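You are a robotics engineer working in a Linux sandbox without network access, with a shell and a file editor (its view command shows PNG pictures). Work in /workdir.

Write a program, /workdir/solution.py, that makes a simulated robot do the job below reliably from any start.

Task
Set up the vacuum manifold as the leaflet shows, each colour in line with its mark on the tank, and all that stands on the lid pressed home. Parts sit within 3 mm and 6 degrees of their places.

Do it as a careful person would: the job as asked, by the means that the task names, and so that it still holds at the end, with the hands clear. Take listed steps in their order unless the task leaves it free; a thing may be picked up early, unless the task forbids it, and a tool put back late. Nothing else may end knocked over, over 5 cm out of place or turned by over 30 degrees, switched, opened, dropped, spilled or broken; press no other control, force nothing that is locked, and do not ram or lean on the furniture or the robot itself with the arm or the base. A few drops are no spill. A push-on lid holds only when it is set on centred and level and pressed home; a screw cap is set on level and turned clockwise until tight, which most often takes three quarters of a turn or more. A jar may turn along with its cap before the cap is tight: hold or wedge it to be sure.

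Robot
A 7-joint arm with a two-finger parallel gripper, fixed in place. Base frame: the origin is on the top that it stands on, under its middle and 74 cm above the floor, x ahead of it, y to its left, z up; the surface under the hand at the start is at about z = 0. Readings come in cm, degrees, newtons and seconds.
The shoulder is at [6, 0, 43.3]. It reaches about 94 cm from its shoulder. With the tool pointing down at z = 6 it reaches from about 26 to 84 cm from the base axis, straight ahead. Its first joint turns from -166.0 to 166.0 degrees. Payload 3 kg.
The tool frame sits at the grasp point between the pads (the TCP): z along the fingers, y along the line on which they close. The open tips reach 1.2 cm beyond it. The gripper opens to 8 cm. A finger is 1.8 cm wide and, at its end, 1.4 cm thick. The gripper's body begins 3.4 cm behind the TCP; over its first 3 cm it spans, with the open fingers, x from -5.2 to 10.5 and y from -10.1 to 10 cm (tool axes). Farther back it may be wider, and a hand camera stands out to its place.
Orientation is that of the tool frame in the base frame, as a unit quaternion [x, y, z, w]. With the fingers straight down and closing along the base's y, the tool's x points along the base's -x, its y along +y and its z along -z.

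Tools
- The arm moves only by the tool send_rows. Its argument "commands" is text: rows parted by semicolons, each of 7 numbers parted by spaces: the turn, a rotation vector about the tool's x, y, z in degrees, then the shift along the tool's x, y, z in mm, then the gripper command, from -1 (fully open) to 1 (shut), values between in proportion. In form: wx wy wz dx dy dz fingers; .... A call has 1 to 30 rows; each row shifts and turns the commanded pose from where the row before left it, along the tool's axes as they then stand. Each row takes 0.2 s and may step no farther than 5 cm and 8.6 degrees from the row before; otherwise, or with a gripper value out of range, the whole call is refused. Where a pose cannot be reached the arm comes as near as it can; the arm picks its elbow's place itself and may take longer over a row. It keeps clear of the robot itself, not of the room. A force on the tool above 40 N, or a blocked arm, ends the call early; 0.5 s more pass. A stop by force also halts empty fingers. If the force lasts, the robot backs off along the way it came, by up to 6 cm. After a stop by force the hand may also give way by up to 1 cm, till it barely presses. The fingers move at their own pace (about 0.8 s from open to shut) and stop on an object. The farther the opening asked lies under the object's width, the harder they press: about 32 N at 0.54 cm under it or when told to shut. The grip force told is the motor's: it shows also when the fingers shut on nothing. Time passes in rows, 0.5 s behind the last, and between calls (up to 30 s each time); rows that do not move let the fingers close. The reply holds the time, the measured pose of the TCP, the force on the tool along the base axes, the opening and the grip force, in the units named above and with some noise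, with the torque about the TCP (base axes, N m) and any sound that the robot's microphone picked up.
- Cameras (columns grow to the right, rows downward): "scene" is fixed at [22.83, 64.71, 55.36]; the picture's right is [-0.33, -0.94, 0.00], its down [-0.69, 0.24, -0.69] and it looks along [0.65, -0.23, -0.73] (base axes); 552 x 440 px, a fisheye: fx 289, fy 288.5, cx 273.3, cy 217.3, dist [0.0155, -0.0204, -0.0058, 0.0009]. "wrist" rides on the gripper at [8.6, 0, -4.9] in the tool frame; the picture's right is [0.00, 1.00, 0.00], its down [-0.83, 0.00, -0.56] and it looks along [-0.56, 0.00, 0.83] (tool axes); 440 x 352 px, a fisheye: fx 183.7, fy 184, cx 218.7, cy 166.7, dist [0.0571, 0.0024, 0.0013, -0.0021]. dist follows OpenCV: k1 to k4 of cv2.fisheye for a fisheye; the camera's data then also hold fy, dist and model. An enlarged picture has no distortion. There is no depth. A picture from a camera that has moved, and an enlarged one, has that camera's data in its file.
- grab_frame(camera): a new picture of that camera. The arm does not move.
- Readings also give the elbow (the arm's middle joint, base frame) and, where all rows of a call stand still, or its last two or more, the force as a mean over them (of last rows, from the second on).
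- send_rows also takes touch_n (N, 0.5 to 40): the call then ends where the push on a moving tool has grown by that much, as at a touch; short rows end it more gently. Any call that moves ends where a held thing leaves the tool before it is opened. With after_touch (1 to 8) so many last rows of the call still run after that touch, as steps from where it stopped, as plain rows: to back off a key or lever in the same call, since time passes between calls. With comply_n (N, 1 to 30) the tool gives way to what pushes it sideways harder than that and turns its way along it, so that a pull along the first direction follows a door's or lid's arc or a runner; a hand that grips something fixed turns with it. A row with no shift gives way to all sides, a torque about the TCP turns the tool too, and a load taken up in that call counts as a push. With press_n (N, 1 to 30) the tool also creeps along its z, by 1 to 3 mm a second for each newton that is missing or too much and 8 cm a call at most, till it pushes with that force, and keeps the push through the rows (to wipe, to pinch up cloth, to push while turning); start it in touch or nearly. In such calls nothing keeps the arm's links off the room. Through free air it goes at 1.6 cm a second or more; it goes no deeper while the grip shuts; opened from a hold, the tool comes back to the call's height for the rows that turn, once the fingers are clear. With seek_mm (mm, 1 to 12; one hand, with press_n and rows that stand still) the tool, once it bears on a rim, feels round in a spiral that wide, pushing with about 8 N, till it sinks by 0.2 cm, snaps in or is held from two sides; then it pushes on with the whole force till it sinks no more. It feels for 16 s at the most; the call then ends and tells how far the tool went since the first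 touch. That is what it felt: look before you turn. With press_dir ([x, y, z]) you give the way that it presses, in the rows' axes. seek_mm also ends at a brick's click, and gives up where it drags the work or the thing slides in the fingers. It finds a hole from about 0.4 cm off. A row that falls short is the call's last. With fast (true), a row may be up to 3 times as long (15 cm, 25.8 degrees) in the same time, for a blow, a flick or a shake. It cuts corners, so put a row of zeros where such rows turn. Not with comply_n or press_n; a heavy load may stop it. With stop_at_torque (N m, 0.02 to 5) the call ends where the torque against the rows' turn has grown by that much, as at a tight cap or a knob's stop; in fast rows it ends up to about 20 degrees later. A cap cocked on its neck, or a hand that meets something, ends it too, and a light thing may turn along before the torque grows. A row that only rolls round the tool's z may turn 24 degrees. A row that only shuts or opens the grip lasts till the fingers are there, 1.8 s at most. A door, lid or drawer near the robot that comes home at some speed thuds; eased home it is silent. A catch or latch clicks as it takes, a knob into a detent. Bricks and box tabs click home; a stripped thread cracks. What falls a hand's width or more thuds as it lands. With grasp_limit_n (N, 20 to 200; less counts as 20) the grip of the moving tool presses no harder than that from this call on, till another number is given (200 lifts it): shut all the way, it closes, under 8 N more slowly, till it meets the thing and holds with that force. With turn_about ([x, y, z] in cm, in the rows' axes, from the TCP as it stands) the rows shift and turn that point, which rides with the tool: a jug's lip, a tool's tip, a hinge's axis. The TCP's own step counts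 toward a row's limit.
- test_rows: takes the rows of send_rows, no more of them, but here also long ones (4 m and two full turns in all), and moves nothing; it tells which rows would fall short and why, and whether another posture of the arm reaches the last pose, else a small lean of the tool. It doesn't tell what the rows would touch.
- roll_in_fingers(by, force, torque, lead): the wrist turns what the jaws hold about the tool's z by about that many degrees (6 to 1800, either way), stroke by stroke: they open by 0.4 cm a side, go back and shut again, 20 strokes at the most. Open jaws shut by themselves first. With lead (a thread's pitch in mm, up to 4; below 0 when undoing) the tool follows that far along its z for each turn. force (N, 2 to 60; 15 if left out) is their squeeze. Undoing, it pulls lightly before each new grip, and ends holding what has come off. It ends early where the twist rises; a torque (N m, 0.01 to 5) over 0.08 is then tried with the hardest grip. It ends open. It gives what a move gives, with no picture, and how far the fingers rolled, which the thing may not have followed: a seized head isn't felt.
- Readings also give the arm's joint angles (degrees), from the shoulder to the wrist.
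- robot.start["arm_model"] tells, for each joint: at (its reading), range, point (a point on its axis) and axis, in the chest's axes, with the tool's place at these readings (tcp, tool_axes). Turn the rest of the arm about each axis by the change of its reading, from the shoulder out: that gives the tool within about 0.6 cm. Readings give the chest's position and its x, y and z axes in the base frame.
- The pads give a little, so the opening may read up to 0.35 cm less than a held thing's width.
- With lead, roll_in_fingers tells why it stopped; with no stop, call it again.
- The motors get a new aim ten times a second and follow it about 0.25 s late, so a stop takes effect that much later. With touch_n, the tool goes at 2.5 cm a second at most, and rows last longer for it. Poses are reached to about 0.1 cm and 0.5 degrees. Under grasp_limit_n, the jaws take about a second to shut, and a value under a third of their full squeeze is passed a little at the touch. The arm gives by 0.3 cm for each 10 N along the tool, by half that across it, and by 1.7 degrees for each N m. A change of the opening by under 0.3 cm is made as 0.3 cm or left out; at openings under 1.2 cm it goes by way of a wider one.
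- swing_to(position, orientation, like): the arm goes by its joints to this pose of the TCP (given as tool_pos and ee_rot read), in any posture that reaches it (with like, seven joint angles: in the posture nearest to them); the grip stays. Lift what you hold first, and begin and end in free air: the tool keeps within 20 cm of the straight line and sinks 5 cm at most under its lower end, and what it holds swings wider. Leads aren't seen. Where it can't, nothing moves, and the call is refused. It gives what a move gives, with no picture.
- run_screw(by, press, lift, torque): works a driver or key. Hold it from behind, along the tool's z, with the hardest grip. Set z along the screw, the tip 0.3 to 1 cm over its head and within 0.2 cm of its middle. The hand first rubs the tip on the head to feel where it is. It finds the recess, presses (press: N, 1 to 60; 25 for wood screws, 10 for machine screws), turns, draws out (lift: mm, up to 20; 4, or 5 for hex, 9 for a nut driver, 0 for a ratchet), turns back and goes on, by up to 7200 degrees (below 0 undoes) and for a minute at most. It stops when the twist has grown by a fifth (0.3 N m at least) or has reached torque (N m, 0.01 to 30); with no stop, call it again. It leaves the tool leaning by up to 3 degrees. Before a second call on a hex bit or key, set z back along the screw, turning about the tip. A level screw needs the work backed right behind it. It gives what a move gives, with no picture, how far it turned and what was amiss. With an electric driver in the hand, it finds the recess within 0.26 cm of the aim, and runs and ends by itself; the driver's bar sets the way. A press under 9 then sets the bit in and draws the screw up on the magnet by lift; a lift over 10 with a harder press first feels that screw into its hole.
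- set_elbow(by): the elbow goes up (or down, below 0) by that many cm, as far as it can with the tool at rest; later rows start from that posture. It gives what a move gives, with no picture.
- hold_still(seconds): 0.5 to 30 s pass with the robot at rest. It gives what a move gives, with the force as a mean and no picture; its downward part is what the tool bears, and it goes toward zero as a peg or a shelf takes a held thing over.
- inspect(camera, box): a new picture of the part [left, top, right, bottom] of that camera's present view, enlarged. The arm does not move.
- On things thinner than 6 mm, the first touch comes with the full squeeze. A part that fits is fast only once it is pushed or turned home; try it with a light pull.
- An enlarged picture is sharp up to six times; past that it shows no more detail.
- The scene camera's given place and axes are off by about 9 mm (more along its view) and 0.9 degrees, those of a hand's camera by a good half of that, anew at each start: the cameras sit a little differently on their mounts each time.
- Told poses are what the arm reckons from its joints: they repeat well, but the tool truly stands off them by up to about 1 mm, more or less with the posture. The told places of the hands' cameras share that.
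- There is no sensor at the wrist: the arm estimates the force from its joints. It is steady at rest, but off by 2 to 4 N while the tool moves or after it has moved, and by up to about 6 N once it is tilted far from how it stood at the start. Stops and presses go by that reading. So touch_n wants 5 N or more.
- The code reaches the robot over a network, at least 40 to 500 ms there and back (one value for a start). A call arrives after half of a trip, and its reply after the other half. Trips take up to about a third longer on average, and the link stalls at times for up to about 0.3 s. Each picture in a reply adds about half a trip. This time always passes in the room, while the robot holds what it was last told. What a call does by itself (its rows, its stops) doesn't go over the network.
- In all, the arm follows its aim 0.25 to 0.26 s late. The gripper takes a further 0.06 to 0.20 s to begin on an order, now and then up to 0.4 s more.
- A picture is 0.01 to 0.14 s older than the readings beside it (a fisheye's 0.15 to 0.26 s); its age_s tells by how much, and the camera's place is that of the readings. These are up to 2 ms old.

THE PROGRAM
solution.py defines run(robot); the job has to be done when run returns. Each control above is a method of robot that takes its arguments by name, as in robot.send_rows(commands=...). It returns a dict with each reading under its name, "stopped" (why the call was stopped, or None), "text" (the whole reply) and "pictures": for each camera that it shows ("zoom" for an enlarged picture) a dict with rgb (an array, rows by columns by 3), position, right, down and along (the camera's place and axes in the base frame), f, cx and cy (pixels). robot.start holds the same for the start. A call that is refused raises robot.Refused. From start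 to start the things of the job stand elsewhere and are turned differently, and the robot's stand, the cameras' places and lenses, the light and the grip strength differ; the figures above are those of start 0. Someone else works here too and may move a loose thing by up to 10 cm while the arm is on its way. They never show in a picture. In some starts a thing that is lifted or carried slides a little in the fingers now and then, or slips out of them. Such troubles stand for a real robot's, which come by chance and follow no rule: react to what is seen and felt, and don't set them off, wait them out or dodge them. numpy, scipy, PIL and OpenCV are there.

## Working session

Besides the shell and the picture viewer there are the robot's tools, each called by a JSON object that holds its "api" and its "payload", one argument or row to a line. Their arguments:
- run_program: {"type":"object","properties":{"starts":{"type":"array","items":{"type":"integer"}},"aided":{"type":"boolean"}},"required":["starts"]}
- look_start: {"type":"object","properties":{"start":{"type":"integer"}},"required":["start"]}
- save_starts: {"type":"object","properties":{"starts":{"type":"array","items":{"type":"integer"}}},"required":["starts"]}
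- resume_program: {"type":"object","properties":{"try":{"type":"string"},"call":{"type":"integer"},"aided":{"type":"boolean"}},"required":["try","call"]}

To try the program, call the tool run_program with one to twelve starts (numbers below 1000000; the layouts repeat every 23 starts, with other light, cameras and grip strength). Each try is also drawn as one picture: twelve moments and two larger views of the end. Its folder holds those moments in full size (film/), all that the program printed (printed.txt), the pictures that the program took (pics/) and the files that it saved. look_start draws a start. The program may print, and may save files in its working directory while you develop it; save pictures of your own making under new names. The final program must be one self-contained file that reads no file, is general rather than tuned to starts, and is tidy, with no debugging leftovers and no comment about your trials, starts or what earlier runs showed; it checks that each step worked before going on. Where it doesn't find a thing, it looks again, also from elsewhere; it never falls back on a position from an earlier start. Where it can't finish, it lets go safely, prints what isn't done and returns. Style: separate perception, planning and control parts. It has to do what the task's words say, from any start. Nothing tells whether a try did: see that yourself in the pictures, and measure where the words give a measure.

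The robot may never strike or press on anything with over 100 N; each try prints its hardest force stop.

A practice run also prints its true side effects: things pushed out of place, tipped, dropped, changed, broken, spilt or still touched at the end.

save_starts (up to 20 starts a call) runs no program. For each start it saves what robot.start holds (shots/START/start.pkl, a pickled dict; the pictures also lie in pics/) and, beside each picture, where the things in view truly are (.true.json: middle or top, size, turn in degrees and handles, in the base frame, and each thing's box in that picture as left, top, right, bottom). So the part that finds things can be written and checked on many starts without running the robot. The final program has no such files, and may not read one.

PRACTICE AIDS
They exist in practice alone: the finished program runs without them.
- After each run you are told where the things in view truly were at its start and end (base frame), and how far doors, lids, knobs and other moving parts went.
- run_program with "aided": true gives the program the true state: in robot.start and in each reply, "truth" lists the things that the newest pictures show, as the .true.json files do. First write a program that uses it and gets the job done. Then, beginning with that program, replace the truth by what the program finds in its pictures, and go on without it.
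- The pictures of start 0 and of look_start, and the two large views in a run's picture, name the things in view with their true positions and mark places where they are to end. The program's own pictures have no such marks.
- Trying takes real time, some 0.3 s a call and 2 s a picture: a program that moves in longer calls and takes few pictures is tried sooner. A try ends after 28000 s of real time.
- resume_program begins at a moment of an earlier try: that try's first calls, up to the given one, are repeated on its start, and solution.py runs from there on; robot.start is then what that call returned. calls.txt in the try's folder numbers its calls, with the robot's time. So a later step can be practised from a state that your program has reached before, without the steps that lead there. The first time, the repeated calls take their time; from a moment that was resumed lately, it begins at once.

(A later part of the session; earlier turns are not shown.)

```bash
cd /workdir; cat src/d_plan.py src/e_control.py
```

```text
# ======================================================================================
# Planning
# ======================================================================================

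HIGHWAY, SWING_HEIGHT = 27.0, 36.0
EASY_RADII = (40.0, 64.0)
CARRIER_REACH = 80.5
OPENING_TO_TAKE, OPENING_TO_LEAVE = 1.2, 0.55
# Where a small part feels for its seat: along the pads, where they don't centre it.
PROBES = (0.0, 0.17, -0.17, 0.34, -0.34)


def joints_for(hand):
    """The joint angles for a pose with the elbow straight above the reach, or None."""
    twists = np.radians(np.arange(JOINT_RANGES[6, 0], JOINT_RANGES[6, 1], 1.0))
    fingers = hand[:3, 2]
    offsets = np.outer(np.sin(twists), hand[:3, 1]) - np.outer(np.cos(twists), hand[:3, 0])
    x, y, z = (hand[:3, 3] - HAND_LENGTH * fingers - WRIST_OFFSET * offsets
               - [*SHOULDER, SHOULDER_HEIGHT]).T
    upper, lower = np.hypot(ARM_LENGTHS, ELBOW_OFFSET)
    kinks = np.arctan2(ELBOW_OFFSET, ARM_LENGTHS)
    bend = np.arccos(np.clip((x * x + y * y + z * z - upper ** 2 - lower ** 2)
                             / (2 * upper * lower), -1, 1))
    azimuth, elbow = np.arctan2(y, x), bend + kinks.sum()
    shoulder = (np.arctan2(np.hypot(x, y), z) - kinks[0]
                - np.arctan2(lower * np.sin(bend), upper + lower * np.cos(bend)))
    pitch = shoulder + elbow
    forearm = np.c_[np.sin(pitch) * np.cos(azimuth), np.sin(pitch) * np.sin(azimuth), np.cos(pitch)]
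    across, hinge = np.c_[-np.sin(azimuth), np.cos(azimuth), 0 * x], np.cross(offsets, fingers)
    roll = np.arctan2((np.cross(across, hinge) * forearm).sum(1), (across * hinge).sum(1))
    wrist = np.arctan2((forearm * offsets).sum(1), forearm @ fingers)
    joints = np.degrees(np.c_[azimuth, shoulder, 0 * x, elbow, roll, wrist, twists])
    square = np.diff(np.sign((forearm * hinge).sum(1)), append=np.nan)
    joints = joints[(np.abs(square) > 0)
                    & ((joints > JOINT_RANGES[:, 0]) & (joints < JOINT_RANGES[:, 1])).all(1)]
    return joints[np.abs(joints[:, 4]).argmin()] if len(joints) else None


def reachable(hand):
    return joints_for(hand) is not None


def hand_skin(opening, load=()):
    """Points on the surface of the hand and of its load's blocks, in the tool frame."""
    return np.concatenate([block.skin(1.0) for block in HAND_BODY]
                          + [block.skin(0.4) for block in finger_blocks(opening)]
                          + [block.skin(0.7) for block in load])


def clearance(points, obstacles):
    """The least distance of the points from the obstacles and the table, up to 2 cm."""
    points = np.asfortranarray(points)
    low, high = points.min(0), points.max(0)
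    least = min(2.0, low[2])
    for block in obstacles:
        centre = block.pose[:3, 3]
        if np.linalg.norm(centre - np.clip(centre, low, high)) < np.linalg.norm(block.half) + least:
            least = min(least, block.distance(points).min())
    return least


def route(start, goal):
    """Poses from a high pose to where the arm has room to turn, and from there to the goal."""
    stops = [to_polar(pose) for pose in (start, start, goal, goal)]
    if np.abs(stops[0] - stops[3])[[1, 3, 4]].max() < 15:
        stops[1:3] = [stops[0]] * 2
    else:
        for stop in stops[1:3]:
            stop[0] = np.clip(stop[0], *EASY_RADII)
    legs = []
    for first, second in itertools.pairwise(stops):
        count = int(np.ceil(np.linalg.norm((second - first) / [4, 3.5, 4, 8, 8]) - 0.01))
        legs.append([from_polar(*stop) for stop in np.linspace(first, second, count + 1)[1:]])
    return legs[0], (legs[1] + legs[2])[:-1] + [goal]


def way_round_mast(hand, elbow):
    """If the arm lies behind the stand's mast: poses that fold it up and bring it round."""
    start = to_polar(hand)
    if start[1] < 100 or elbow[0] > -10:
        return []
    stops = [start, (55, 172, 50, 90, 0), (12, 175, 90, 45, 75), (12, 70, 90, 0, 75),
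             (46, 70, 50, 0, 0)]
    return [from_polar(*stop) for first, second in itertools.pairwise(stops)
            for stop in np.linspace(first, second, 16)[1:]]


def straightened(poses):
    """The poses without those that lie on the straight way between their neighbours."""
    kept = poses[:1]
    for pose, after in itertools.pairwise(poses[1:]):
        part, whole = step_between(kept[-1], pose), step_between(kept[-1], after)
        share = np.clip(part @ whole / (whole @ whole + 1e-12), 0, 1)
        if np.linalg.norm(part - share * whole) > 0.01:
            kept.append(pose)
    return kept + poses[-1:]


def overhang(points):
    """How far the points reach in under the plate of the robot's stand."""
    x, y, z = apply(invert(STAND_PLATE.pose), points).T
    depth = np.minimum(STAND_PLATE.half[0] - np.abs(x), STAND_PLATE.half[1] - np.abs(y)) + 0.7
    return depth[z < 0].max(initial=0.0)


def way_up(hand, skin, obstacles, first_rise):
    """Poses up to the highway, sidestepping what hangs over the hand or what it holds."""
    start = raised(hand, first_rise)
    if not reachable(start):
        return None
    frontier = [(0, 0, (0, 0, 0, 0), [start], clearance(apply(start, skin), obstacles))]
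    seen = set()
    moves = [(0, 0, 1, 0), (1, 0, 0, 0), (0, 1, 0, 0), (0, -1, 0, 0), (0, 0, 0, 1),
             (0, 0, 0, -1), (-1, 0, 0, 0)]
    radius, azimuth, z, twist, lean = to_polar(start)
    rest = invert(from_polar(radius, azimuth, z, twist, lean)) @ start
    while frontier and len(seen) < 400:
        _, sidesteps, cell, poses, room = heapq.heappop(frontier)
        if cell in seen:
            continue
        seen.add(cell)
        if any(cell):
            outward, sideways, up, turn = cell
            pose = from_polar(radius + 1.5 * outward, azimuth + 86 * sideways / radius,
                              min(z + 2 * up, HIGHWAY), twist + 8 * turn, lean) @ rest
            needed, room = min(0.7, room - 0.05), clearance(apply(pose, skin), obstacles)
            if room < max(needed, 0.1) or not reachable(pose):
                continue
            poses = poses + [pose]
        if poses[-1][2, 3] > HIGHWAY - 0.01:
            return poses
        to_go = 2 * overhang(apply(poses[-1], skin)) + 1e-6 * len(seen)
        for move in moves:
            after, cost = tuple(np.add(cell, move)), sidesteps + 1 - move[2]
            heapq.heappush(frontier, (cost + to_go - 1.5 * after[2], cost, after, poses, room))
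    return None


def awkwardness(hand, heading, skin, obstacles):
    """The cost of a hand pose: askew, twisted or cramped. It is infinite where it can't be."""
    joints = joints_for(hand)
    room = 0 if joints is None else clearance(apply(hand, skin), obstacles)
    if room < 0.1:
        return np.inf
    folded = max(0.0, joints[3] - 162) + max(0.0, -10 - joints[5])
    return (0.05 * abs(wrapped(2 * heading)) + 0.02 * abs(joints[6]) + 0.05 * abs(joints[4])
            + folded + 60 * max(0.0, 0.7 - room))


def is_slanted(hand):
    """Whether the fingers are nearer to level than to pointing down."""
    return bool(tilt_of(hand) < 135)


def view_from(hand):
    """The pose on the highway from which the camera sees where the hand is to go."""
    return at_height(hand @ shift(z=-8 * is_slanted(hand)), HIGHWAY)


def lowest_grip(lean):
    """The height of the TCP over a level top at which the leaning fingers just clear it."""
    return np.abs(shift(yaw=lean)[0, :2]) @ [FINGER_TIP, 0.9] + 0.2


def grips(thing):
    """The leans at which a thing can be held, each with its headings and the TCP's place."""
    kind = thing.kind
    if not thing.toppled:
        headings = range(0, 360, 180 if kind is CARRIER else 15)
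        return [(lean, headings, [0, 0, kind.grip + abs(lean) * kind.lean_rise])
                for lean in range(-40, 29, 4)]
    resting, options = invert(thing.resting_frame()) @ thing.pose, []
    for lean, along in itertools.product(range(-100, 101, 5), (kind.height - 0.4, kind.height / 1.5)):
        from_plumb = tilt_of(resting) - abs(lean)
        rise = lowest_grip(from_plumb) - apply(resting, [0, 0, along])[2]
        if abs(from_plumb) < 50 and along > 2.0 + (kind is TAP):
            options.append((lean, [180 * (lean < 0)], [-1.05 * max(rise, 0), 0, along]))
    return options


def loose_grips(part):
    """Grips from above, at any angle, that do for moving a toppled part aside.

    Each has its cost, the hand in the part's resting frame, an opening that clears the part
    wherever its lever is, and the hand to let go with. By then the pads may have turned the
    part; one that stood on its head is tipped, so that it falls on its side.
    """
    kind, resting = part.kind, invert(part.resting_frame()) @ part.pose
    body = np.concatenate([[resting[:3, 3]]] + [block.skin(0.4) for turn in range(0, 360, 90)
                                                for block in part.blocks(resting @ shift(yaw=turn))])
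    for along, heading, lean in itertools.product((1.0, kind.height / 2, kind.height - 0.4),
                                                  range(0, 360, 15), range(-30, 31, 15)):
        x, y, z = apply(resting, [0, 0, along])
        point, askew = [x, y, max(z + 0.3, lowest_grip(lean))], wrapped(2 * heading) / 2
        hand = hand_pose(point, heading, lean)
        inside = apply(invert(hand), body)
        inside = inside[(np.abs(inside[:, 0]) < 1.15) & (inside[:, 2] < FINGER_TIP + 0.3)]
        opening = 2 * np.abs(inside[:, 1]).max() + OPENING_TO_TAKE
        last = hand_pose(point, heading - askew * (abs(askew) < 50), lean)
        if tilt_of(resting) > 140:
            last = nudge([0, 0, kind.width / 2, 0, -45, 0]) @ hand_pose(point, heading - askew, lean)
        if opening < 8 and inside[:, 2].min() > -3:
            yield (abs(lean) + 5 * opening + abs(askew) / 4 + 3 * abs(along - kind.height / 2),
                   hand, opening, last)


# hand: the tool's pose in the thing's frame; opening: on the way in; way_in: from the
# highway down to the grasp; way_out: from the grasp up to the highway.
Grasp = namedtuple("Grasp", "hand opening way_in way_out")


class Planner:
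    """Chooses grasps, and ways to and from them, that the arm reaches and that are free."""

    def __init__(self, bench):
        self.bench = bench

    def way_out(self, hand, opening):
        """Poses from wherever the hand is up to the highway, with what it holds."""
        load = [block for thing in self.bench.held() for block in thing.blocks(thing.seat)]
        return (way_up(hand, hand_skin(opening, load), self.bench.blocks(), 1.0)
                or [at_height(hand, HIGHWAY)])

    def placing(self, thing, in_thing, target, keyed):
        """What it costs to bring a thing held so to the target, and the target's best turn."""
        skin = hand_skin(thing.kind.width + OPENING_TO_LEAVE, [WRIST] * is_slanted(in_thing))
        obstacles = [*self.bench.blocks(self.bench.family(thing)),
                     BEHIND_TANK.placed(self.bench.tank.pose)]
        options = []
        for heading in ([heading_of(in_thing)] if keyed else range(0, 360, 15)):
            turned = target @ shift(yaw=heading - heading_of(in_thing))
            hand = turned @ in_thing
            if reachable(at_height(hand, HIGHWAY)) and reachable(view_from(hand)):
                options.append((awkwardness(hand, heading, skin, obstacles), turned))
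        return min(options, key=lambda option: option[0], default=(np.inf, None))

    @staticmethod
    def keyings(kind):
        """A thing that can be turned on its seat may, if need be, be set down askew."""
        return (True, False) if kind in POINTERS else (kind.keyed,)

    def place(self, thing, target):
        """The target, turned so that the hand can bring the thing that it holds to it."""
        for keyed in self.keyings(thing.kind):
            cost, turned = self.placing(thing, invert(thing.seat), target, keyed)
            if cost < np.inf:
                return turned
        raise Stuck(f"the {thing.name} cannot be brought to its place")

    def round_about(self, thing):
        """What the hand has to keep off when it takes a thing."""
        return (self.bench.blocks(self.bench.family(thing))
                + [BEHIND_TANK.placed(self.bench.tank.pose)] * thing.toppled)

    def holds(self, thing, target, keyed):
        """The tool's poses in the thing's frame that suit its place and the target, best first."""
        skin = hand_skin(thing.kind.width + OPENING_TO_TAKE, [WRIST] * thing.toppled)
        others, options = self.round_about(thing), []
        for lean, headings, point in grips(thing):
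            to_place = None
            for heading in headings:
                in_thing = hand_pose(point, heading, lean)
                cost = abs(lean) + awkwardness(thing.pose @ in_thing, heading, skin, others)
                if cost < np.inf and (keyed or to_place is None):
                    to_place = self.placing(thing, in_thing, target, keyed)[0]
                if cost < np.inf and to_place < np.inf:
                    options.append((cost + to_place, in_thing))
        return [in_thing for _, in_thing in sorted(options, key=lambda option: option[0])]

    def approach(self, thing, in_thing, opening):
        """The grasp with its ways in and out, or None if they are not free."""
        kind, hand, others = thing.kind, thing.pose @ in_thing, self.round_about(thing)
        way_in = way_up(hand, hand_skin(opening), others + thing.blocks(),
                        kind.height - kind.grip + 2)
        way_out = way_in and way_up(hand, hand_skin(kind.width, thing.blocks(invert(in_thing))),
                                    others, thing.depth() + 0.8)
        return way_out and Grasp(in_thing, opening, way_in[::-1] + [hand], way_out)

    def grasp(self, thing, target):
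        """The most upright grasp that takes the thing from its place to the target, or None."""
        for keyed in self.keyings(thing.kind):
            for in_thing in self.holds(thing, target, keyed)[:40]:
                if grasp := self.approach(thing, in_thing, thing.kind.width + OPENING_TO_TAKE):
                    return grasp
        return None

    def spots(self, part, target):
        """Resting frames from which a lying part can be taken to the target, best first."""
        lying = make_part(part.kind, part.colour)
        on_lever = part.kind is TAP and 100 < tilt_of(part.pose) < 140
        lying.put(at_rest(part.kind, 111 if on_lever else 90))
        lying.toppled, holds, options = True, [], []
        for lean, headings, point in grips(lying):
            in_part = hand_pose(point, *headings, lean)
            holds.append((abs(lean) + self.placing(part, in_part, target, False)[0],
                          lying.pose @ in_part))
        skin, others = hand_skin(part.kind.width + OPENING_TO_TAKE, [WRIST]), self.round_about(part)
        holds = [hold for hold in holds if clearance(apply(hold[1], skin), []) > 0.15]
        places = self.bench.open_places([part])[:16]
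        for (cost, hand), (rank, place), yaw in itertools.product(
                sorted(holds, key=lambda hold: hold[0])[:4], enumerate(places), range(0, 360, 30)):
            spot = shift(*place, 0, yaw)
            cost += rank + sum(awkwardness(spot @ shift(yaw=turn) @ hand, 0, skin, others)
                               for turn in (-12, 12)) / 2
            if cost < np.inf and reachable(at_height(spot @ hand, HIGHWAY)):
                options.append((cost, spot))
        return [spot for _, spot in sorted(options, key=lambda option: option[0])]

    def relay(self, part, target):
        """A grasp of a part that lies awkwardly, and the hand's pose to lay it down better."""
        others, frame, options = self.round_about(part), part.resting_frame(), []
        for cost, hand, opening, settled in loose_grips(part):
            skin = hand_skin(opening, [WRIST])
            cost += awkwardness(frame @ hand, 0, skin, others)
            if cost < np.inf:
                options.append((cost, invert(part.pose) @ frame @ hand, opening, skin, settled))
        spots = self.spots(part, target)[:30]
        for _, in_part, opening, skin, settled in sorted(options, key=lambda option: option[0]):
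            grasp = self.approach(part, in_part, opening)
            for end in (spot @ settled for spot in spots if grasp):
                if awkwardness(end, 0, skin, others) < np.inf and reachable(view_from(end)):
                    return grasp, end
        raise Stuck(f"there is no free way to the {part.name}")

    def haul(self, carrier):
        """Poses to grip a far carrier by its near end, and to leave it within easy reach."""
        others, skin = self.bench.blocks([carrier]), hand_skin(8.0)
        body = np.concatenate([block.skin(1.0) for block in carrier.own_blocks])
        outward = shift(yaw=to_polar(carrier.pose)[1])
        moves = sorted(itertools.product(range(-2, -15, -1), range(-9, 10, 3), [0]),
                       key=np.linalg.norm)
        grips = [hand_pose([x, 0, CARRIER_TOP], heading, lean) for lean, x, heading
                 in itertools.product((0, -14, 14, -28, 28), (-9, 9, -6, 6), (0, 180))]
        for move in moves:
            moved = shift(*apply(outward, move)) @ carrier.pose
            if to_polar(moved)[0] > CARRIER_REACH or clearance(
                    apply(raised(moved, 2), body), others) < 1.0:
                continue
            for hands in ([carrier.pose @ grip, moved @ grip] for grip in grips):
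                if all(awkwardness(hand, 0, skin, others) < 15
                       and reachable(at_height(hand, HIGHWAY)) for hand in hands):
                    return hands
        raise Stuck("the carrier is out of reach")

    def upright(self, thing, height, opening, turn=0.0):
        """The hand on a seated thing's axis, in its frame, with room to turn by an angle."""
        def cost(heading):
            return sum(awkwardness(thing.pose @ hand_pose([0, 0, height], end), end + askew,
                                   skin, others) for end in (heading, heading + turn))

        skin, askew = hand_skin(opening), yaw_of(thing.seat)
        others = self.bench.blocks(self.bench.family(thing))
        heading = min(np.arange(0, 360, 15) - turn / 2 - askew, key=cost)
        if cost(heading) == np.inf:
            raise Stuck(f"the hand has no room over the {thing.name}")
        return hand_pose([0, 0, height], heading)


def overhead(point, heading, back=0.0):
    """A pose on the highway, turned to about that heading, its camera so far behind a point."""
    radius, azimuth = to_polar(shift(*point))[:2]
    to_middle = shift(yaw=azimuth)[:2, 0] * np.sign(np.mean(EASY_RADII) - radius)
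    for turn, by in sorted(itertools.product(range(-180, 180, 20), (0, 3, 6, 9, 12)),
                           key=lambda option: abs(option[0]) + 8 * option[1]):
        pose = hand_pose([*point[:2] + by * to_middle, HIGHWAY], heading + turn)
        if reachable(pose @ shift(x=back - CAMERA_OFFSET)):
            return pose @ shift(x=back - CAMERA_OFFSET)
    raise Trouble("the camera cannot be brought over the place")


# ======================================================================================
# Control
# ======================================================================================

class Arm:
    """Moves the tool and the fingers, and keeps their latest readings."""

    def __init__(self, robot):
        self.robot = robot
        self.fingers = -1.0
        self.gripped = None
        self.snaps = self.knocks = 0
        self._note(robot.start)
        self.aim = self.pose

    def _note(self, reply):
        self.pose = shift(*reply["tool_pos"])
        self.pose[:3, :3] = Rotation.from_quat(reply["ee_rot"]).as_matrix()
        self.opening, self.joints = reply["opening"], reply["joint angles"]
        self.elbow = reply["elbow"]
        self.listen(reply)

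    def listen(self, reply):
        """Counts the push fits that snap home, less those that pop out again."""
        for line in reply["text"].splitlines():
            if line.startswith("heard"):
                self.snaps += line.count("snap") - line.count("pop")

    def _send(self, steps, **options):
        """Runs steps of the tool; tells why they were stopped, if they were."""
        stopped = None
        for first in range(0, len(steps), 30):
            rows = [[*step[3:], *(10 * step[:3]), self.fingers] for step in steps[first:first + 30]]
            reply = self.robot.send_rows(
                commands=";".join(" ".join(f"{x:.4f}" for x in row) for row in rows), **options)
            self._note(reply)
            stopped = reply["stopped"]
            if stopped:
                break
        if stopped or not steps[-1].any():
            self.aim = self.pose
        self._check_grip()
        return stopped

    def _check_grip(self):
        if self.gripped and self.opening < self.gripped - 0.45:
            self.gripped = None
            raise Dropped("it slipped out of the fingers")

    def _knocked(self, why):
        """The arm has met something unforeseen; it is not sent against it time and again."""
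        self.knocks += 1
        raise (Trouble if self.knocks < 3 else Stuck)(f"the arm was {why.partition(';')[0]}")

    def follow(self, poses, stride=4.5, touch=None, rest=0, ease_in=False):
        """Goes through the poses, then rests for some rows. False if it touched on the way."""
        chain = [self.aim]
        for last, pose in itertools.pairwise(straightened([self.aim, *poses])):
            whole = step_between(last, pose)
            count = int(np.ceil(max(np.linalg.norm(whole[:3]) / stride,
                                    np.linalg.norm(whole[3:]) / 8.3, 1e-3)))
            shares = np.arange(1, count + 1) / count
            if ease_in and len(chain) == 1:
                shares = np.r_[0.15 / count, 0.45 / count, shares]
            chain += [last @ nudge(whole * share) for share in shares]
        steps, last = [step_between(*pair) for pair in itertools.pairwise(chain)], chain[-1]
        self.aim = last
        stopped = self._send(steps + [np.zeros(6)] * rest, **({"touch_n": touch} if touch else {}))
        if stopped and not touch:
            self._knocked(stopped)
        if not stopped and np.linalg.norm((last - self.pose)[:3, 3]) > 0.7:
            self.aim = self.pose
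            raise Trouble("the arm fell short of its aim")
        return not stopped

    def travel(self, way, goals):
        """Goes up the way, high over the bench to the first goal, and on through the others."""
        to_room, onward = route(way[-1] if way else self.aim, goals[0])
        if way or to_room:
            self.follow(way + to_room)
        cramped = (is_slanted(self.aim) or is_slanted(goals[0])) and not all(map(reachable, onward))
        if cramped or abs(self.joints[2]) > 15 and not self.swing(self.aim):
            height = max(SWING_HEIGHT, goals[0][2, 3])
            self.follow([at_height(self.aim, height)])
            if self.swing(at_height(goals[0], height)):
                onward = goals[:1]
        self.follow([*onward, *goals[1:]], rest=4)

    def swing(self, pose):
        """Goes to a pose by the joints, the elbow straight above the reach; False if it can't."""
        joints = joints_for(pose)
        if joints is None:
            return False
        try:
            reply = self.robot.swing_to(
                position=pose[:3, 3].tolist(), like=joints.tolist(),
                orientation=Rotation.from_matrix(pose[:3, :3]).as_quat().tolist())
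        except self.robot.Refused:
            return False
        self._note(reply)
        self.aim = self.pose
        self._check_grip()
        if reply["stopped"]:
            self._knocked(reply["stopped"])
        return True

    def set_fingers(self, opening):
        """Has the fingers go to an opening during the next move."""
        self.gripped = None
        self.fingers = float(np.clip(1 - opening / 4, -1, 1))

    def open_to(self, opening):
        self.set_fingers(opening)
        self._send([np.zeros(6)])

    def grip(self, width, widest=0.0):
        """Shuts the fingers; True if they hold something of that width, or up to the widest."""
        self.open_to(0)
        if width - 0.4 < self.opening < max(width, widest) + 0.25:
            self.gripped = min(self.opening, width)
        return self.gripped is not None

    def press(self, force, rows):
        """Pushes straight down; the aim slants inward because the arm yields outward."""
        way = shift(yaw=to_polar(self.aim)[1])[:3, :3] @ [-0.22, 0, -1]
        self._send([np.zeros(6)] * rows, press_n=force,
                   press_dir=(way @ self.aim[:3, :3]).tolist())

    def press_home(self, snaps):
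        """Presses ever harder, then eases off; True once so many snaps have been counted."""
        for force in (20, 26, 30):
            self.press(force, 6)
            if self.snaps >= snaps:
                break
        self.press(2, 5)
        return self.snaps >= snaps


class Pilot:
    """Takes the hand from place to place by way of the highway."""

    def __init__(self, arm, planner):
        self.arm, self.planner = arm, planner

    def go_to(self, *goals):
        """Goes up from wherever the hand is, over to a high pose, and on through others."""
        low = self.arm.aim[2, 3] < HIGHWAY - 1
        self.arm.travel(self.planner.way_out(self.arm.aim, self.arm.opening) if low else [], goals)
```

```bash
cd /workdir; sed -n 1,330p src/f_job.py
```

```text
# ======================================================================================
# Looking round: where to put the camera, and what its pictures say of the bench
# ======================================================================================

SLIDES = np.arange(-0.14, 1.7, 0.07)  # how far a held thing may have slid down


class Lookout:
    """Finds the things on the bench and keeps their places up to date."""

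    def __init__(self, pilot, eye, bench):
        self.pilot, self.arm, self.eye, self.bench = pilot, pilot.arm, eye, bench
        self.tank_from_above = None  # the tank's pose as it was measured with the hand empty
        self.looks = None  # where the camera saw the held part when its seat was last known

    def overviews(self, near):
        """Brings the camera high over a place, then elsewhere, but never far from the tank."""
        radius, azimuth = to_polar(near)[:2]
        middle = azimuth if self.bench.tank.pose is None else to_polar(self.bench.tank.pose)[1]
        middle = np.clip(middle, -70, 70)
        first = np.clip(radius, 46, 66), np.clip(azimuth - middle, -22, 22)
        for reach, turn in (first, (52, 22), (52, -22), (42, 0), (66, 0)):
            self.pilot.go_to(from_polar(reach, middle + turn, 40, 0, -20))
            yield

    def candidates(self, thing, near, base=0.0):
        """Places where a flat thing seems to stand, each with an enlarged picture of it."""
        family = self.bench.family(thing.root())
        for _ in self.overviews(near):
            picture, hiding = self.eye.wide(), self.bench.blocks(family)
            for pose, fit in self.eye.search(picture, thing.outline, thing.level, hiding,
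                                             np.r_[picture.told[:2, 3], base], 50, 6):
                taken = [other.pose for other in self.bench.things
                         if other.holder is None and other.pose is not None and other not in family]
                if fit.support < 0.3 or any(np.linalg.norm((pose - other)[:2, 3]) < 7
                                            for other in taken):
                    continue
                closer = self.eye.zoom(thing.corners(pose))
                pose, fit = self.eye.fit([closer], thing.outline, pose, hiding + thing.blocks(pose),
                                         [2, 2, 0.3, 0.02, 0.02, 5], 0.6)
                if fit.support > 0.55 and (thing.kind is None or abs(pose[2, 3] - base) < 0.6):
                    yield pose, closer
        raise Stuck(f"the {thing.name} is nowhere to be seen")

    def survey(self):
        """Finds all the things afresh."""
        bench = self.bench
        bench.forget()
        self.arm.follow(way_round_mast(self.arm.aim, self.arm.elbow)
                        or [at_height(self.arm.aim, 40)])
        for pose, _ in self.candidates(bench.tank, self.arm.aim):
            bench.tank.put(at_height(pose, 0))
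            if self.study_tank():
                break
        self.tank_from_above = bench.tank.pose
        for thing in (bench.lid, bench.carrier):
            thing.put(at_height(next(self.candidates(thing, bench.tank.pose))[0], 0))
        plans = dict(TRAY_PLANS)
        for pose, closer in self.candidates(make_tray(), bench.tank.pose):
            self.read_tray(at_height(pose, 0), closer, plans)
            if not plans:
                break
        bench.note_border()

    def study_tank(self):
        """Calibrates the camera on the tank's rim and reads which way round its marks run."""
        tank, pictures = self.bench.tank, []
        azimuth = to_polar(tank.pose)[1]
        lengthwise = azimuth + wrapped(2 * (yaw_of(tank.pose) - azimuth)) / 2
        for turn, back in ((0, 0), (-70, 5), (70, 5)):
            hand = hand_pose([*tank.pose[:2, 3], HIGHWAY], lengthwise + turn) @ shift(x=back)
            if reachable(hand):
                self.pilot.go_to(hand)
                pictures.append(self.eye.zoom(tank.corners()))
        if not self.eye.calibrate(pictures, tank):
            return False
        patch = np.array([[x, -4.0, MARK_HEIGHT + z] for x in (-0.6, 0, 0.6) for z in (-0.2, 0.2)])
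        for pose, picture in itertools.product((tank.pose, tank.pose @ shift(yaw=180)), pictures):
            camera = self.eye.camera(picture)
            if (invert(pose) @ camera)[1, 3] < -8 and all(
                    colour_shares(picture, camera, apply(pose @ shift(x), patch))[colour] > 0.4
                    for colour, x in STATIONS.items()):
                tank.put(pose)
                return True
        return False

    def read_colours(self, picture, kind, poses):
        """The colours of four parts that stand at the poses, and how plainly they show."""
        camera, shares = self.eye.camera(picture), []
        for pose in poses:
            x, y, _ = apply(invert(pose), camera[:3, 3])
            x, y = np.array([x, y]) * kind.width / 2 / np.hypot(x, y)
            band = [[x, y, z] for z in np.linspace(*COLOURED_BANDS[kind], 8)]
            shares.append(colour_shares(picture, camera, apply(pose, band)))
        totals = sorted((sum(share[colour] for share, colour in zip(shares, order)), order)
                        for order in itertools.permutations(HUES))
        return totals[-1][1], totals[-1][0] - totals[-2][0]

    def read_tray(self, pose, picture, plans):
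        """Tells by its parts which tray this is and which way round, and notes them."""
        for name, turned in itertools.product(plans, (pose, pose @ shift(yaw=180))):
            tray, parts, plainness = make_tray(), [], []
            tray.name = name
            tray.put(turned)
            for kind, seats in plans[name].items():
                colours = [None] * len(seats)
                if kind in COLOURED_BANDS:
                    colours, plain = self.read_colours(picture, kind, [turned @ s for s in seats])
                    plainness.append(plain)
                for seat, colour in zip(seats, colours):
                    parts.append(make_part(kind, colour))
                    parts[-1].holder, parts[-1].seat = tray, seat
            if min(plainness) < 0.5:
                continue
            self.bench.things += [tray, *parts]
            turned, fit = self.eye.fit([picture], self.bench.outline(tray), turned,
                                       self.bench.blocks(), [0.3, 0.3, 0.08, 0.01, 0.01, 1], 0.2)
            if fit.support > 0.55:
                tray.put(turned)
                del plans[name]
                return
            del self.bench.things[-1 - len(parts):]

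    def look_from_sides(self, points, heading):
        """Two slanting pictures of some points, from the right and the left of a heading."""
        pictures = []
        for side in (-90, 90):
            self.pilot.go_to(overhead(points.mean(0), heading + side, 10))
            pictures.append(self.eye.zoom(points))
        return pictures

    def find(self, thing, seats):
        """Finds a lost thing again: first in such of the seats as are near, then anywhere."""
        last = thing.holder, thing.seat
        for holder, seat in seats:
            if holder is None or np.linalg.norm((holder.pose @ seat - thing.pose)[:2, 3]) > 12:
                continue
            region = Block(holder.pose @ seat @ shift(z=3), [6 if thing.small else 12, 6, 3])
            pictures = self.look_from_sides(region.corners(), yaw_of(self.bench.tank.pose))
            if thing.small:
                self.locate(holder.landmark(), pictures, 0.8)
            thing.holder, thing.seat, thing.toppled = holder, seat, False
            if self.stands_right(thing, pictures):
                return
            thing.holder, thing.seat = last
        if thing.small:
            self.find_fallen(thing)
        else:
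            self.find_moved(thing)

    def find_moved(self, thing):
        """Searches the table for something large, along with all that it bears."""
        bench, root = self.bench, thing.root()
        root.put(at_height(shift(*root.pose[:3, 3], yaw_of(root.pose)), 0))
        mark = bench.lid if bench.lid.holder is root else root
        before = mark.pose
        pose, _ = next(self.candidates(mark, before, before[2, 3]))
        if mark.kind is None and abs(wrapped(yaw_of(pose) - yaw_of(before))) > 90:
            pose = pose @ shift(yaw=180)
        mark.seen_at(at_height(pose, before[2, 3]))

    def find_fallen(self, part):
        """Searches the table and the trays round the place where a small part was lost."""
        near, others = part.pose, self.bench.blocks([part])
        for _ in self.overviews(near):
            guesses = []
            for offset in ((0, 0), *itertools.product((-13, 13), repeat=2)):
                centre = near[:2, 3] + offset
                picture = self.eye.zoom_at([*centre, 0], 11)
                for posture, top in itertools.product(postures(part), (0, TRAY_TOP)):
                    guesses += self.eye.search(picture, *posture, others, np.r_[centre, top], 11, 3)
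            tried = []
            for pose, fit in sorted(guesses, key=lambda guess: -guess[1].score):
                place = pose[:2, 3]
                if fit.score < 18 or any(np.linalg.norm(place - old) < 1 for old in tried):
                    continue
                tried.append(place)
                if len(tried) <= 4 and self.confirm(part, pose):
                    return
        raise Stuck(f"the {part.name} has fallen and is nowhere to be seen")

    def confirm(self, part, frame):
        """Looks from two sides at where a part seems to be; notes how it rests, if it is there."""
        size = part.kind.height / 2
        region = Block(raised(frame, size), [size, 1.5, size + 1])
        pose = self.eye.fit_fallen(self.look_from_sides(region.corners(), yaw_of(frame)),
                                   part, frame)
        if pose is not None:
            part.put(pose)
            part.toppled = bool(tilt_of(pose) > 25)
            lowest = part.resting_frame()[2, 3]
            for top in (0, TRAY_TOP):
                if abs(lowest - top) < 0.45:
                    part.put(raised(pose, top - lowest))
        return pose is not None

    def locate(self, thing, pictures, reach):
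        """Notes where a large thing stands now; tells how far from where it was thought to be."""
        root = thing.root()
        root.put(at_height(root.pose, 0))
        spread = [1, 1, 0.08 if len(pictures) == 1 else 0.02, 0.01, 0.01, 3]
        pose, fit = self.eye.fit(pictures, self.bench.outline(thing), thing.pose,
                                 self.bench.blocks(), spread, reach)
        if fit.support < 0.42 or fit.count < 30:
            if len(pictures) == 1:
                raise Lost(thing)
            return self.locate(thing, pictures[1:], 2 * reach)
        moved = np.abs(thing.corners(pose) - thing.corners()).max()
        thing.seen_at(pose)
        return moved

    def see_held(self, thing, seat, slides=SLIDES, tilts=(0,)):
        """Where a picture shows a held thing in the tool frame; it may have slid off its seat."""
        hand, outline, others = self.arm.pose, close_outline(thing), self.bench.blocks()
        turns = range(-30, 31) if thing.kind is LID else [0]
        poses = [hand @ nudge([0, 0, 0, 0, tilt, 0]) @ seat @ shift(0, 0, -by, turn)
                 for by, tilt, turn in itertools.product(slides, tilts, turns)]
        corners = thing.corners(hand @ seat)
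        picture = self.eye.zoom(np.r_[corners, corners - [0, 0, SLIDES[-1]]])
        picture.riders = self.eye.hand_blocks()
        pose = self.eye.sweep(picture, outline.rims(), poses, others + picture.riders, 0.055)
        tilt, reach = (3, 0.2) if thing.small else (1, 0.35)
        fitted, fit = self.eye.fit([picture], outline, pose, others + thing.blocks(pose),
                                   [0.05, 0.04, 0.2, 0.3, tilt, 1], reach, hand)
        return invert(hand) @ (fitted if fit.support > 0.33 else pose)

    def note_grip(self, part):
        self.looks = self.see_held(part, part.seat, [0])

    def locate_held(self, thing, in_doubt=False):
        """Notes how a thing has slid and tilted between the fingers.

        A small part is placed more exactly by its grip than by a picture of it, so only the
        change in its looks counts, and only if it has plainly slid or is in doubt.
        """
        if not thing.small:
            thing.seat = self.see_held(thing, thing.seat)
            return
        looks = self.see_held(thing, self.looks, tilts=range(-10, 11, 2) if in_doubt else [0])
        change = step_between(np.eye(4), looks @ invert(self.looks)) * [1, 0, 1, 0, 1, 0]
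        if in_doubt or change[2] > 0.13:
            thing.seat, self.looks = nudge(change) @ thing.seat, looks

    def beside_tank(self, hand):
        """A pose on the highway, and two under it from which the load hides little of the tank."""
        tank, options = self.bench.tank, []
        rim = apply(tank.pose, tank.outline.rows[:, 0])
        for x, y, turn, z in itertools.product((0, -8, 8), (-16, -20, -24), range(-60, 61, 20),
                                               (HIGHWAY, 22)):
            aside = tank.pose @ shift(x, y, 0, turn) @ invert(tank.pose)
            views = [at_height(aside @ hand, height) for height in (HIGHWAY, z, z - 4)]
            if all(map(reachable, views)):
                shown = min(self.eye.would_show(view, rim) for view in views[1:])
                options.append((shown + 0.01 * (y + z - abs(x)) - 0.004 * abs(turn), views))
        if not options:
            raise Stuck("the camera cannot be brought beside the tank")
        return max(options, key=lambda option: option[0])[1]

    def prefer_view_from_above(self):
        """Goes back to the better measure of the tank if it has not moved since."""
        tank = self.bench.tank
        if np.abs(tank.corners(self.tank_from_above) - tank.corners()).max() < 0.35:
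            tank.put(self.tank_from_above)

    def stands_right(self, thing, pictures):
        """Whether the pictures show a thing on its seat, all the way down and level."""
        rise, lean = (0.15, 1.2) if thing.kind is LID else (0.5, 5.0)
        pose, fit = self.eye.fit(pictures, thing.outline, thing.pose, self.bench.blocks(),
                                 [0.25, 0.25, 0.3, 1.5, 1.5, 2], 0.5)
        off = step_between(thing.pose, pose)
        return (fit.support > 0.42 and fit.count > 24 * len(pictures) and np.hypot(*off[:2]) < 0.6
                and off[2] < rise and np.hypot(*off[3:5]) < lean)

    def is_seated(self, thing):
        """Looks at a thing that has just been set down, and from two sides if in doubt."""
        return self.stands_right(thing, [self.eye.zoom(thing.corners())]) or self.stands_right(
            thing, self.look_from_sides(thing.corners(), yaw_of(self.bench.tank.pose)))

    def read_turn(self, thing):
        """Notes from above which way the lever or the needle of a part on the lid points."""
        lid, pointer = self.bench.lid, POINTERS[thing.kind]
        self.pilot.go_to(overhead(thing.pose[:3, 3] - 2.5 * lid.pose[:3, 1],
                                  heading_of(self.arm.aim)))
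        self.locate(lid, [self.eye.zoom_at(thing.pose[:3, 3], 6)], 0.7)
        picture = self.eye.zoom(thing.corners())
        around = Outline().join(self.bench.outline(lid), invert(thing.seat))
        pose, _ = self.eye.fit([picture], around, thing.pose, self.bench.blocks(),
                               [0.2, 0.2, 0.05, 0.01, 0.01, 0.01], 0.15)
        body = thing.blocks(pose)[:1]
        turned = [pose @ shift(yaw=turn) for turn in range(0, 360, 2)]
        pose = self.eye.sweep(picture, pointer, turned, body, 0.04)
        pose, fit = self.eye.fit([picture], pointer, pose, body,
                                 [0.04, 0.04, 0.03, 0.01, 0.01, 3], 0.06)
        if fit.support < 0.4:
            raise Lost(thing)
        thing.seat = thing.seat @ shift(yaw=yaw_of(invert(thing.pose) @ pose))


# ======================================================================================
# The job
# ======================================================================================

ATTEMPTS = 8
Step = namedtuple("Step", "thing holder seat")


def leaflet_steps(bench):
    """What goes where, in the leaflet's order."""
    tank, carrier, lid = bench.tank, bench.carrier, bench.lid
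    steps = [Step(carrier, tank, shift(z=TANK_FLOOR))]
    steps += [Step(*bench.parts(VIAL, colour), carrier, shift(x, 0, CARRIER_FLOOR))
              for colour, x in STATIONS.items()]
    steps.append(Step(lid, tank, shift(z=TANK_RIM - LID.entry)))
    steps.append(Step(*bench.parts(GAUGE), lid, shift(z=SOCKET_TOP - GAUGE.entry)))
    steps += [Step(stopper, lid, shift(x, 0, PORT_TOP - STOPPER.entry))
              for stopper, x in zip(bench.parts(STOPPER), END_PORTS)]
    steps += [Step(*bench.parts(TAP, colour), lid, shift(x, 0, PORT_TOP - TAP.entry))
              for colour, x in STATIONS.items()]
    steps += [Step(*bench.parts(CARTRIDGE, colour), *bench.parts(TAP, colour),
                   shift(z=TAP.height - CARTRIDGE.entry)) for colour in STATIONS]
    return steps


class Job:
    """Takes each thing, puts it in its place and checks that it sits as it should."""

    def __init__(self, robot):
        self.arm, self.bench = Arm(robot), Bench()
        self.eye, self.planner = Eye(robot, self.arm, self.bench), Planner(self.bench)
        self.pilot = Pilot(self.arm, self.planner)
```

```bash
cd /workdir; sed -n 331,620p src/f_job.py
```

```text
        self.lookout = Lookout(self.pilot, self.eye, self.bench)
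        self.origin, self.way_back = (None, None), []
        self.snaps_due = 0
        self.missed = False

    def choose_grasp(self, thing, target):
        """A grasp that brings a thing to the target; if there is none, the thing is moved."""
        for _ in range(4):
            if grasp := self.planner.grasp(thing, target):
                return grasp
            if thing.kind is CARRIER:
                self.haul(thing)
            elif thing.toppled:
                self.lay_out(thing, target)
            else:
                break
        raise Stuck(f"there is no free way to the {thing.name}")

    def take(self, thing, grasp):
        """Grips a thing and lifts it."""
        arm, kind, planned = self.arm, thing.kind, thing.pose
        high = sum(pose[2, 3] > grasp.way_in[-1][2, 3] + 5.5 for pose in grasp.way_in)
        arm.set_fingers(grasp.opening)
        self.pilot.go_to(*grasp.way_in[:high])
        picture, landmark = self.eye.zoom_at(planned[:3, 3] + [0, 0, 2], 6), thing.landmark()
        if landmark and self.lookout.locate(landmark, [picture], 0.6) > 1.0:
            raise Trouble(f"the {thing.name} has been moved")
        moved = thing.pose @ invert(planned)
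        if not arm.follow([moved @ pose for pose in grasp.way_in[high - 1:]], 0.5, touch=8):
            raise Lost(thing)
        if not arm.grip(kind.width, grasp.opening - OPENING_TO_TAKE):
            arm.open_to(grasp.opening)
            raise Lost(thing)
        self.origin = thing.holder, thing.seat
        thing.put(thing.pose, arm)
        thing.seat[1, 3] = 0.0
        if thing.small and not thing.toppled:
            self.lookout.note_grip(thing)
        self.way_back = [moved @ pose for pose in grasp.way_out[::-1]] + [arm.pose]
        arm.follow(self.way_back[-2::-1], stride=3.0, ease_in=True)

    def put_back(self, thing):
        """Takes the held thing back the way it came, and lets go of it there."""
        self.pilot.go_to(self.way_back[0])
        self.arm.follow(self.way_back, stride=0.3, touch=8)
        thing.holder, thing.seat = self.origin
        self.arm.open_to(self.arm.opening + OPENING_TO_TAKE)

    def lay_out(self, part, target):
        """Moves a part that lies awkwardly to an open place, and looks how it lies there."""
        arm, (grasp, end) = self.arm, self.planner.relay(part, target)
        self.take(part, grasp)
        self.pilot.go_to(view_from(end), raised(end, 2))
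        arm.follow([end], stride=0.3, touch=7, rest=2)
        part.put(part.pose)
        arm.open_to(arm.opening + OPENING_TO_LEAVE)
        arm.follow([raised(arm.aim, 7)], stride=1.5, ease_in=True)
        self.lookout.find_fallen(part)

    def haul(self, carrier):
        """Draws a carrier that stands too far off nearer, by its near end."""
        arm, (start, end) = self.arm, self.planner.haul(carrier)
        arm.set_fingers(8.0)
        self.pilot.go_to(at_height(start, HIGHWAY), raised(start, 6))
        if self.lookout.locate(carrier, [self.eye.zoom(carrier.corners())], 0.6) > 0.6:
            raise Trouble("the carrier has been moved")
        try:
            if not arm.follow([start], 0.5, touch=8) or not arm.grip(CARRIER_WIDTH):
                raise Trouble("the fingers did not get hold of the carrier's end")
            arm.follow([raised(start, 0.2), raised(end, 0.2), end], 0.5, touch=12)
            carrier.put(at_height(arm.pose @ invert(start) @ carrier.pose, 0))
        finally:
            arm.open_to(8.0)

    def bring_to_tank(self, thing, seat):
        """Looks at the tank past the held thing, then brings that over its seat in the tank."""
        tank, lookout = self.bench.tank, self.lookout
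        before = tank.pose
        high, first, second = lookout.beside_tank(before @ seat @ invert(thing.seat))
        self.pilot.go_to(high, first)
        pictures = [self.eye.zoom(tank.corners())]
        lookout.locate(tank, pictures, 0.8)
        lookout.locate_held(thing)
        self.arm.follow([tank.pose @ invert(before) @ second], rest=3)
        lookout.locate(tank, pictures + [self.eye.zoom(tank.corners())], 0.25)
        if not self.missed:
            lookout.prefer_view_from_above()
        home = tank.pose @ seat @ invert(thing.seat)
        self.arm.follow([at_height(home, 21), raised(home, thing.kind.entry + 1.8)], rest=3)
        lookout.locate_held(thing)

    def bring_to_seat(self, part, holder, seat):
        """Brings the held part over its seat, looking at both from above and from close by."""
        def home():
            return holder.pose @ seat @ invert(part.seat)

        landmark, before, view = holder.landmark(), holder.pose, view_from(home())
        region = Block(raised(before @ seat, part.kind.entry), [7, 7, 1]).corners()
        self.pilot.go_to(view)
        pictures = [self.eye.zoom(region)]
        self.lookout.locate(landmark, pictures, 0.8)
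        if not part.toppled:
            self.lookout.locate_held(part, self.missed)
        self.arm.follow([holder.pose @ invert(before) @ view, at_height(home(), HIGHWAY),
                         raised(home(), part.kind.entry + 1.2)], rest=3)
        self.lookout.locate(landmark, pictures + [self.eye.zoom(region)], 0.25)
        if not part.toppled:
            self.lookout.locate_held(part)

    def lower(self, thing, home):
        """Lowers the held thing gently into its seat, if need be by feel; True if it went in."""
        arm, kind = self.arm, thing.kind
        along_pads = shift(yaw=heading_of(home))[:3, 0]
        for probe in PROBES if thing.small else PROBES[:1]:
            above = shift(*probe * along_pads) @ raised(home, kind.entry + 0.4)
            arm.follow([above], stride=1.0, rest=1)
            arm.aim = above
            arm.follow([at_height(above, home[2, 3] - max(0.4, 0.05 * kind.push))],
                       stride=0.2 if kind.entry < 2 else 0.5, touch=kind.push)
            if kind.slack < (arm.pose - home)[2, 3] < kind.entry - 0.25:
                arm.press(kind.push + 3, 5)
            short = (arm.pose - home)[2, 3]
            passed_by = kind.snaps and short < -0.3
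            if short < kind.slack + 0.1 and not passed_by:
                return True
            arm.follow([above], stride=1.0)
        return False

    def let_go(self, kind):
        self.arm.open_to(kind.width + OPENING_TO_LEAVE)
        self.arm.follow([raised(self.arm.aim, 7)], ease_in=True, rest=2)

    def put(self, thing, holder, seat):
        """Sets the held thing into a seat and lets go. A round push fit is pressed home."""
        seat = invert(holder.pose) @ self.planner.place(thing, holder.pose @ seat)
        if thing.small:
            self.bring_to_seat(thing, holder, seat)
        else:
            self.bring_to_tank(thing, seat)
        home = holder.pose @ seat @ invert(thing.seat)
        is_in = self.lower(thing, home)
        if is_in and thing.kind.snaps and thing.kind not in POINTERS and holder.kind:
            is_in = self.arm.press_home(self.snaps_due)
        if not is_in:
            self.arm.follow([at_height(self.arm.aim, home[2, 3] + thing.kind.entry + 1.5)], 1.0)
            self.missed = True
            raise Trouble(f"the {thing.name} did not go in")
        thing.holder, thing.seat, thing.toppled = holder, seat, False
        self.let_go(thing.kind)

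    def hover(self, thing, height, opening, turn=0.0):
        """Brings the upright hand over a part on the lid; tells its pose at that height."""
        in_thing = self.planner.upright(thing, height, opening, turn)
        self.arm.set_fingers(opening)
        self.pilot.go_to(at_height(thing.pose @ in_thing, HIGHWAY))
        self.lookout.locate(self.bench.lid, [self.eye.zoom_at(thing.pose[:3, 3], 7)], 0.8)
        hand = thing.pose @ in_thing
        self.arm.follow([at_height(hand, HIGHWAY), raised(hand, 2.5)], rest=1)
        return hand

    def press_on(self, thing):
        """Presses a part home with the tips of the shut fingers."""
        hand = self.hover(thing, thing.kind.height + FINGER_TIP, 0.0)
        if self.arm.follow([raised(hand, -0.6)], stride=0.3, touch=7):
            raise Lost(thing)
        self.arm.press_home(self.snaps_due)
        self.arm.follow([raised(self.arm.aim, 5)], ease_in=True)

    def twist(self, thing, angle):
        """Turns a seated part about its axis, stroke by stroke."""
        arm, kind, strokes = self.arm, thing.kind, int(np.ceil(abs(angle) / 36))
        opening = kind.width + OPENING_TO_LEAVE
        hand = self.hover(thing, kind.grip, opening, angle / strokes)
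        for _ in range(strokes):
            if not arm.follow([hand], stride=0.5, touch=8):
                raise Trouble(f"the hand touched something on its way to the {thing.name}")
            try:
                if not arm.grip(kind.width):
                    raise Trouble(f"the fingers did not get hold of the {thing.name}")
                arm.follow([arm.aim @ shift(yaw=-angle / strokes)], rest=2)
            finally:
                arm.open_to(opening)
        thing.seat = thing.seat @ shift(yaw=angle)
        arm.follow([raised(arm.aim, 5)], ease_in=True)

    def settle(self, thing, seat):
        """Sees to it that a seated part points the right way, and that all parts are fast."""
        for twists_left in (3, 2, 1, 0) if thing.kind in POINTERS else ():
            self.lookout.read_turn(thing)
            angle = wrapped(yaw_of(seat) - yaw_of(thing.seat))
            if abs(angle) < (3 if twists_left else 6):
                break
            if not twists_left:
                raise Stuck(f"the {thing.name} does not turn to its place")
            self.twist(thing, angle)
        topmost = [part for part in self.bench.family(self.bench.lid)[1:]
                   if self.bench.family(part) == [part]]
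        for part in sorted(topmost, key=lambda part: part is not thing):
            if self.arm.snaps < self.snaps_due:
                self.press_on(part)
        if self.arm.snaps < self.snaps_due:
            raise Stuck(f"the {thing.name} has not snapped home")

    def move(self, thing, holder, seat):
        if thing.holder is not self.arm:
            self.take(thing, self.choose_grasp(thing, holder.pose @ seat))
        self.put(thing, holder, seat)

    def via_home(self, thing, target, home):
        return not self.planner.spots(thing, target)

    def carry_out(self, thing, holder, seat):
        """Does one step of the leaflet, and goes on from where it stands after each trouble."""
        self.snaps_due = max(self.snaps_due, self.arm.snaps) + thing.kind.snaps
        self.arm.knocks, self.missed, sits_wrong, lost = 0, False, False, []
        home = thing.holder, thing.seat
        seats = [(holder, seat), home]
        for _ in range(ATTEMPTS):
            try:
                if thing.holder is self.arm and not thing.small:
                    self.put_back(thing)
                while lost:
                    self.lookout.find(lost[-1], seats * (lost[-1] is thing))
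                    if lost.pop() is thing and thing.holder is home[0]:
                        seats = seats[:1]
                if thing.toppled and self.via_home(thing, holder.pose @ seat, home):
                    self.move(thing, *home)
                if sits_wrong or thing.holder is not holder:
                    sits_wrong = False
                    self.move(thing, holder, seat)
                sits_wrong = not thing.kind.snaps and not self.lookout.is_seated(thing)
                if sits_wrong:
                    raise Trouble(f"the {thing.name} does not sit right")
                return self.settle(thing, seat)
            except Trouble as trouble:
                print(f"Trying again, because {trouble}.")
                if isinstance(trouble, Dropped) and thing.holder is self.arm:
                    thing.put(thing.pose)
                    lost.append(thing)
                elif isinstance(trouble, Lost):
                    lost.append(trouble.thing)
        raise Stuck(f"the {thing.name} could not be put in its place")

    def survey(self):
        for _ in range(3):
            try:
                return self.lookout.survey()
            except Trouble as trouble:
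                print(f"Looking again, because {trouble}.")
        raise Stuck("the bench could not be surveyed")

    def withdraw(self):
        """Gives up whatever the hand still holds, and takes the hand clear of the work."""
        for thing in self.bench.held():
            self.put_back(thing)
        self.pilot.go_to(at_height(self.arm.aim, 34))

    def run(self):
        """Does the job as far as it can be done, and says what is left."""
        problems, left = (Stuck, Trouble, self.arm.robot.Refused), None
        try:
            self.survey()
            left = leaflet_steps(self.bench)
            while left:
                self.carry_out(*left[0])
                left.pop(0)
            print("The manifold is set up.")
        except problems as problem:
            names = "all parts" if left is None else ", ".join(step.thing.name for step in left)
            print(f"Stopped, because {problem}. Not in place: {names}.")
        try:
            self.withdraw()
        except problems as problem:
            print(f"The hand is not clear of the work, because {problem}.")


def run(robot):
    Job(robot).run()
```

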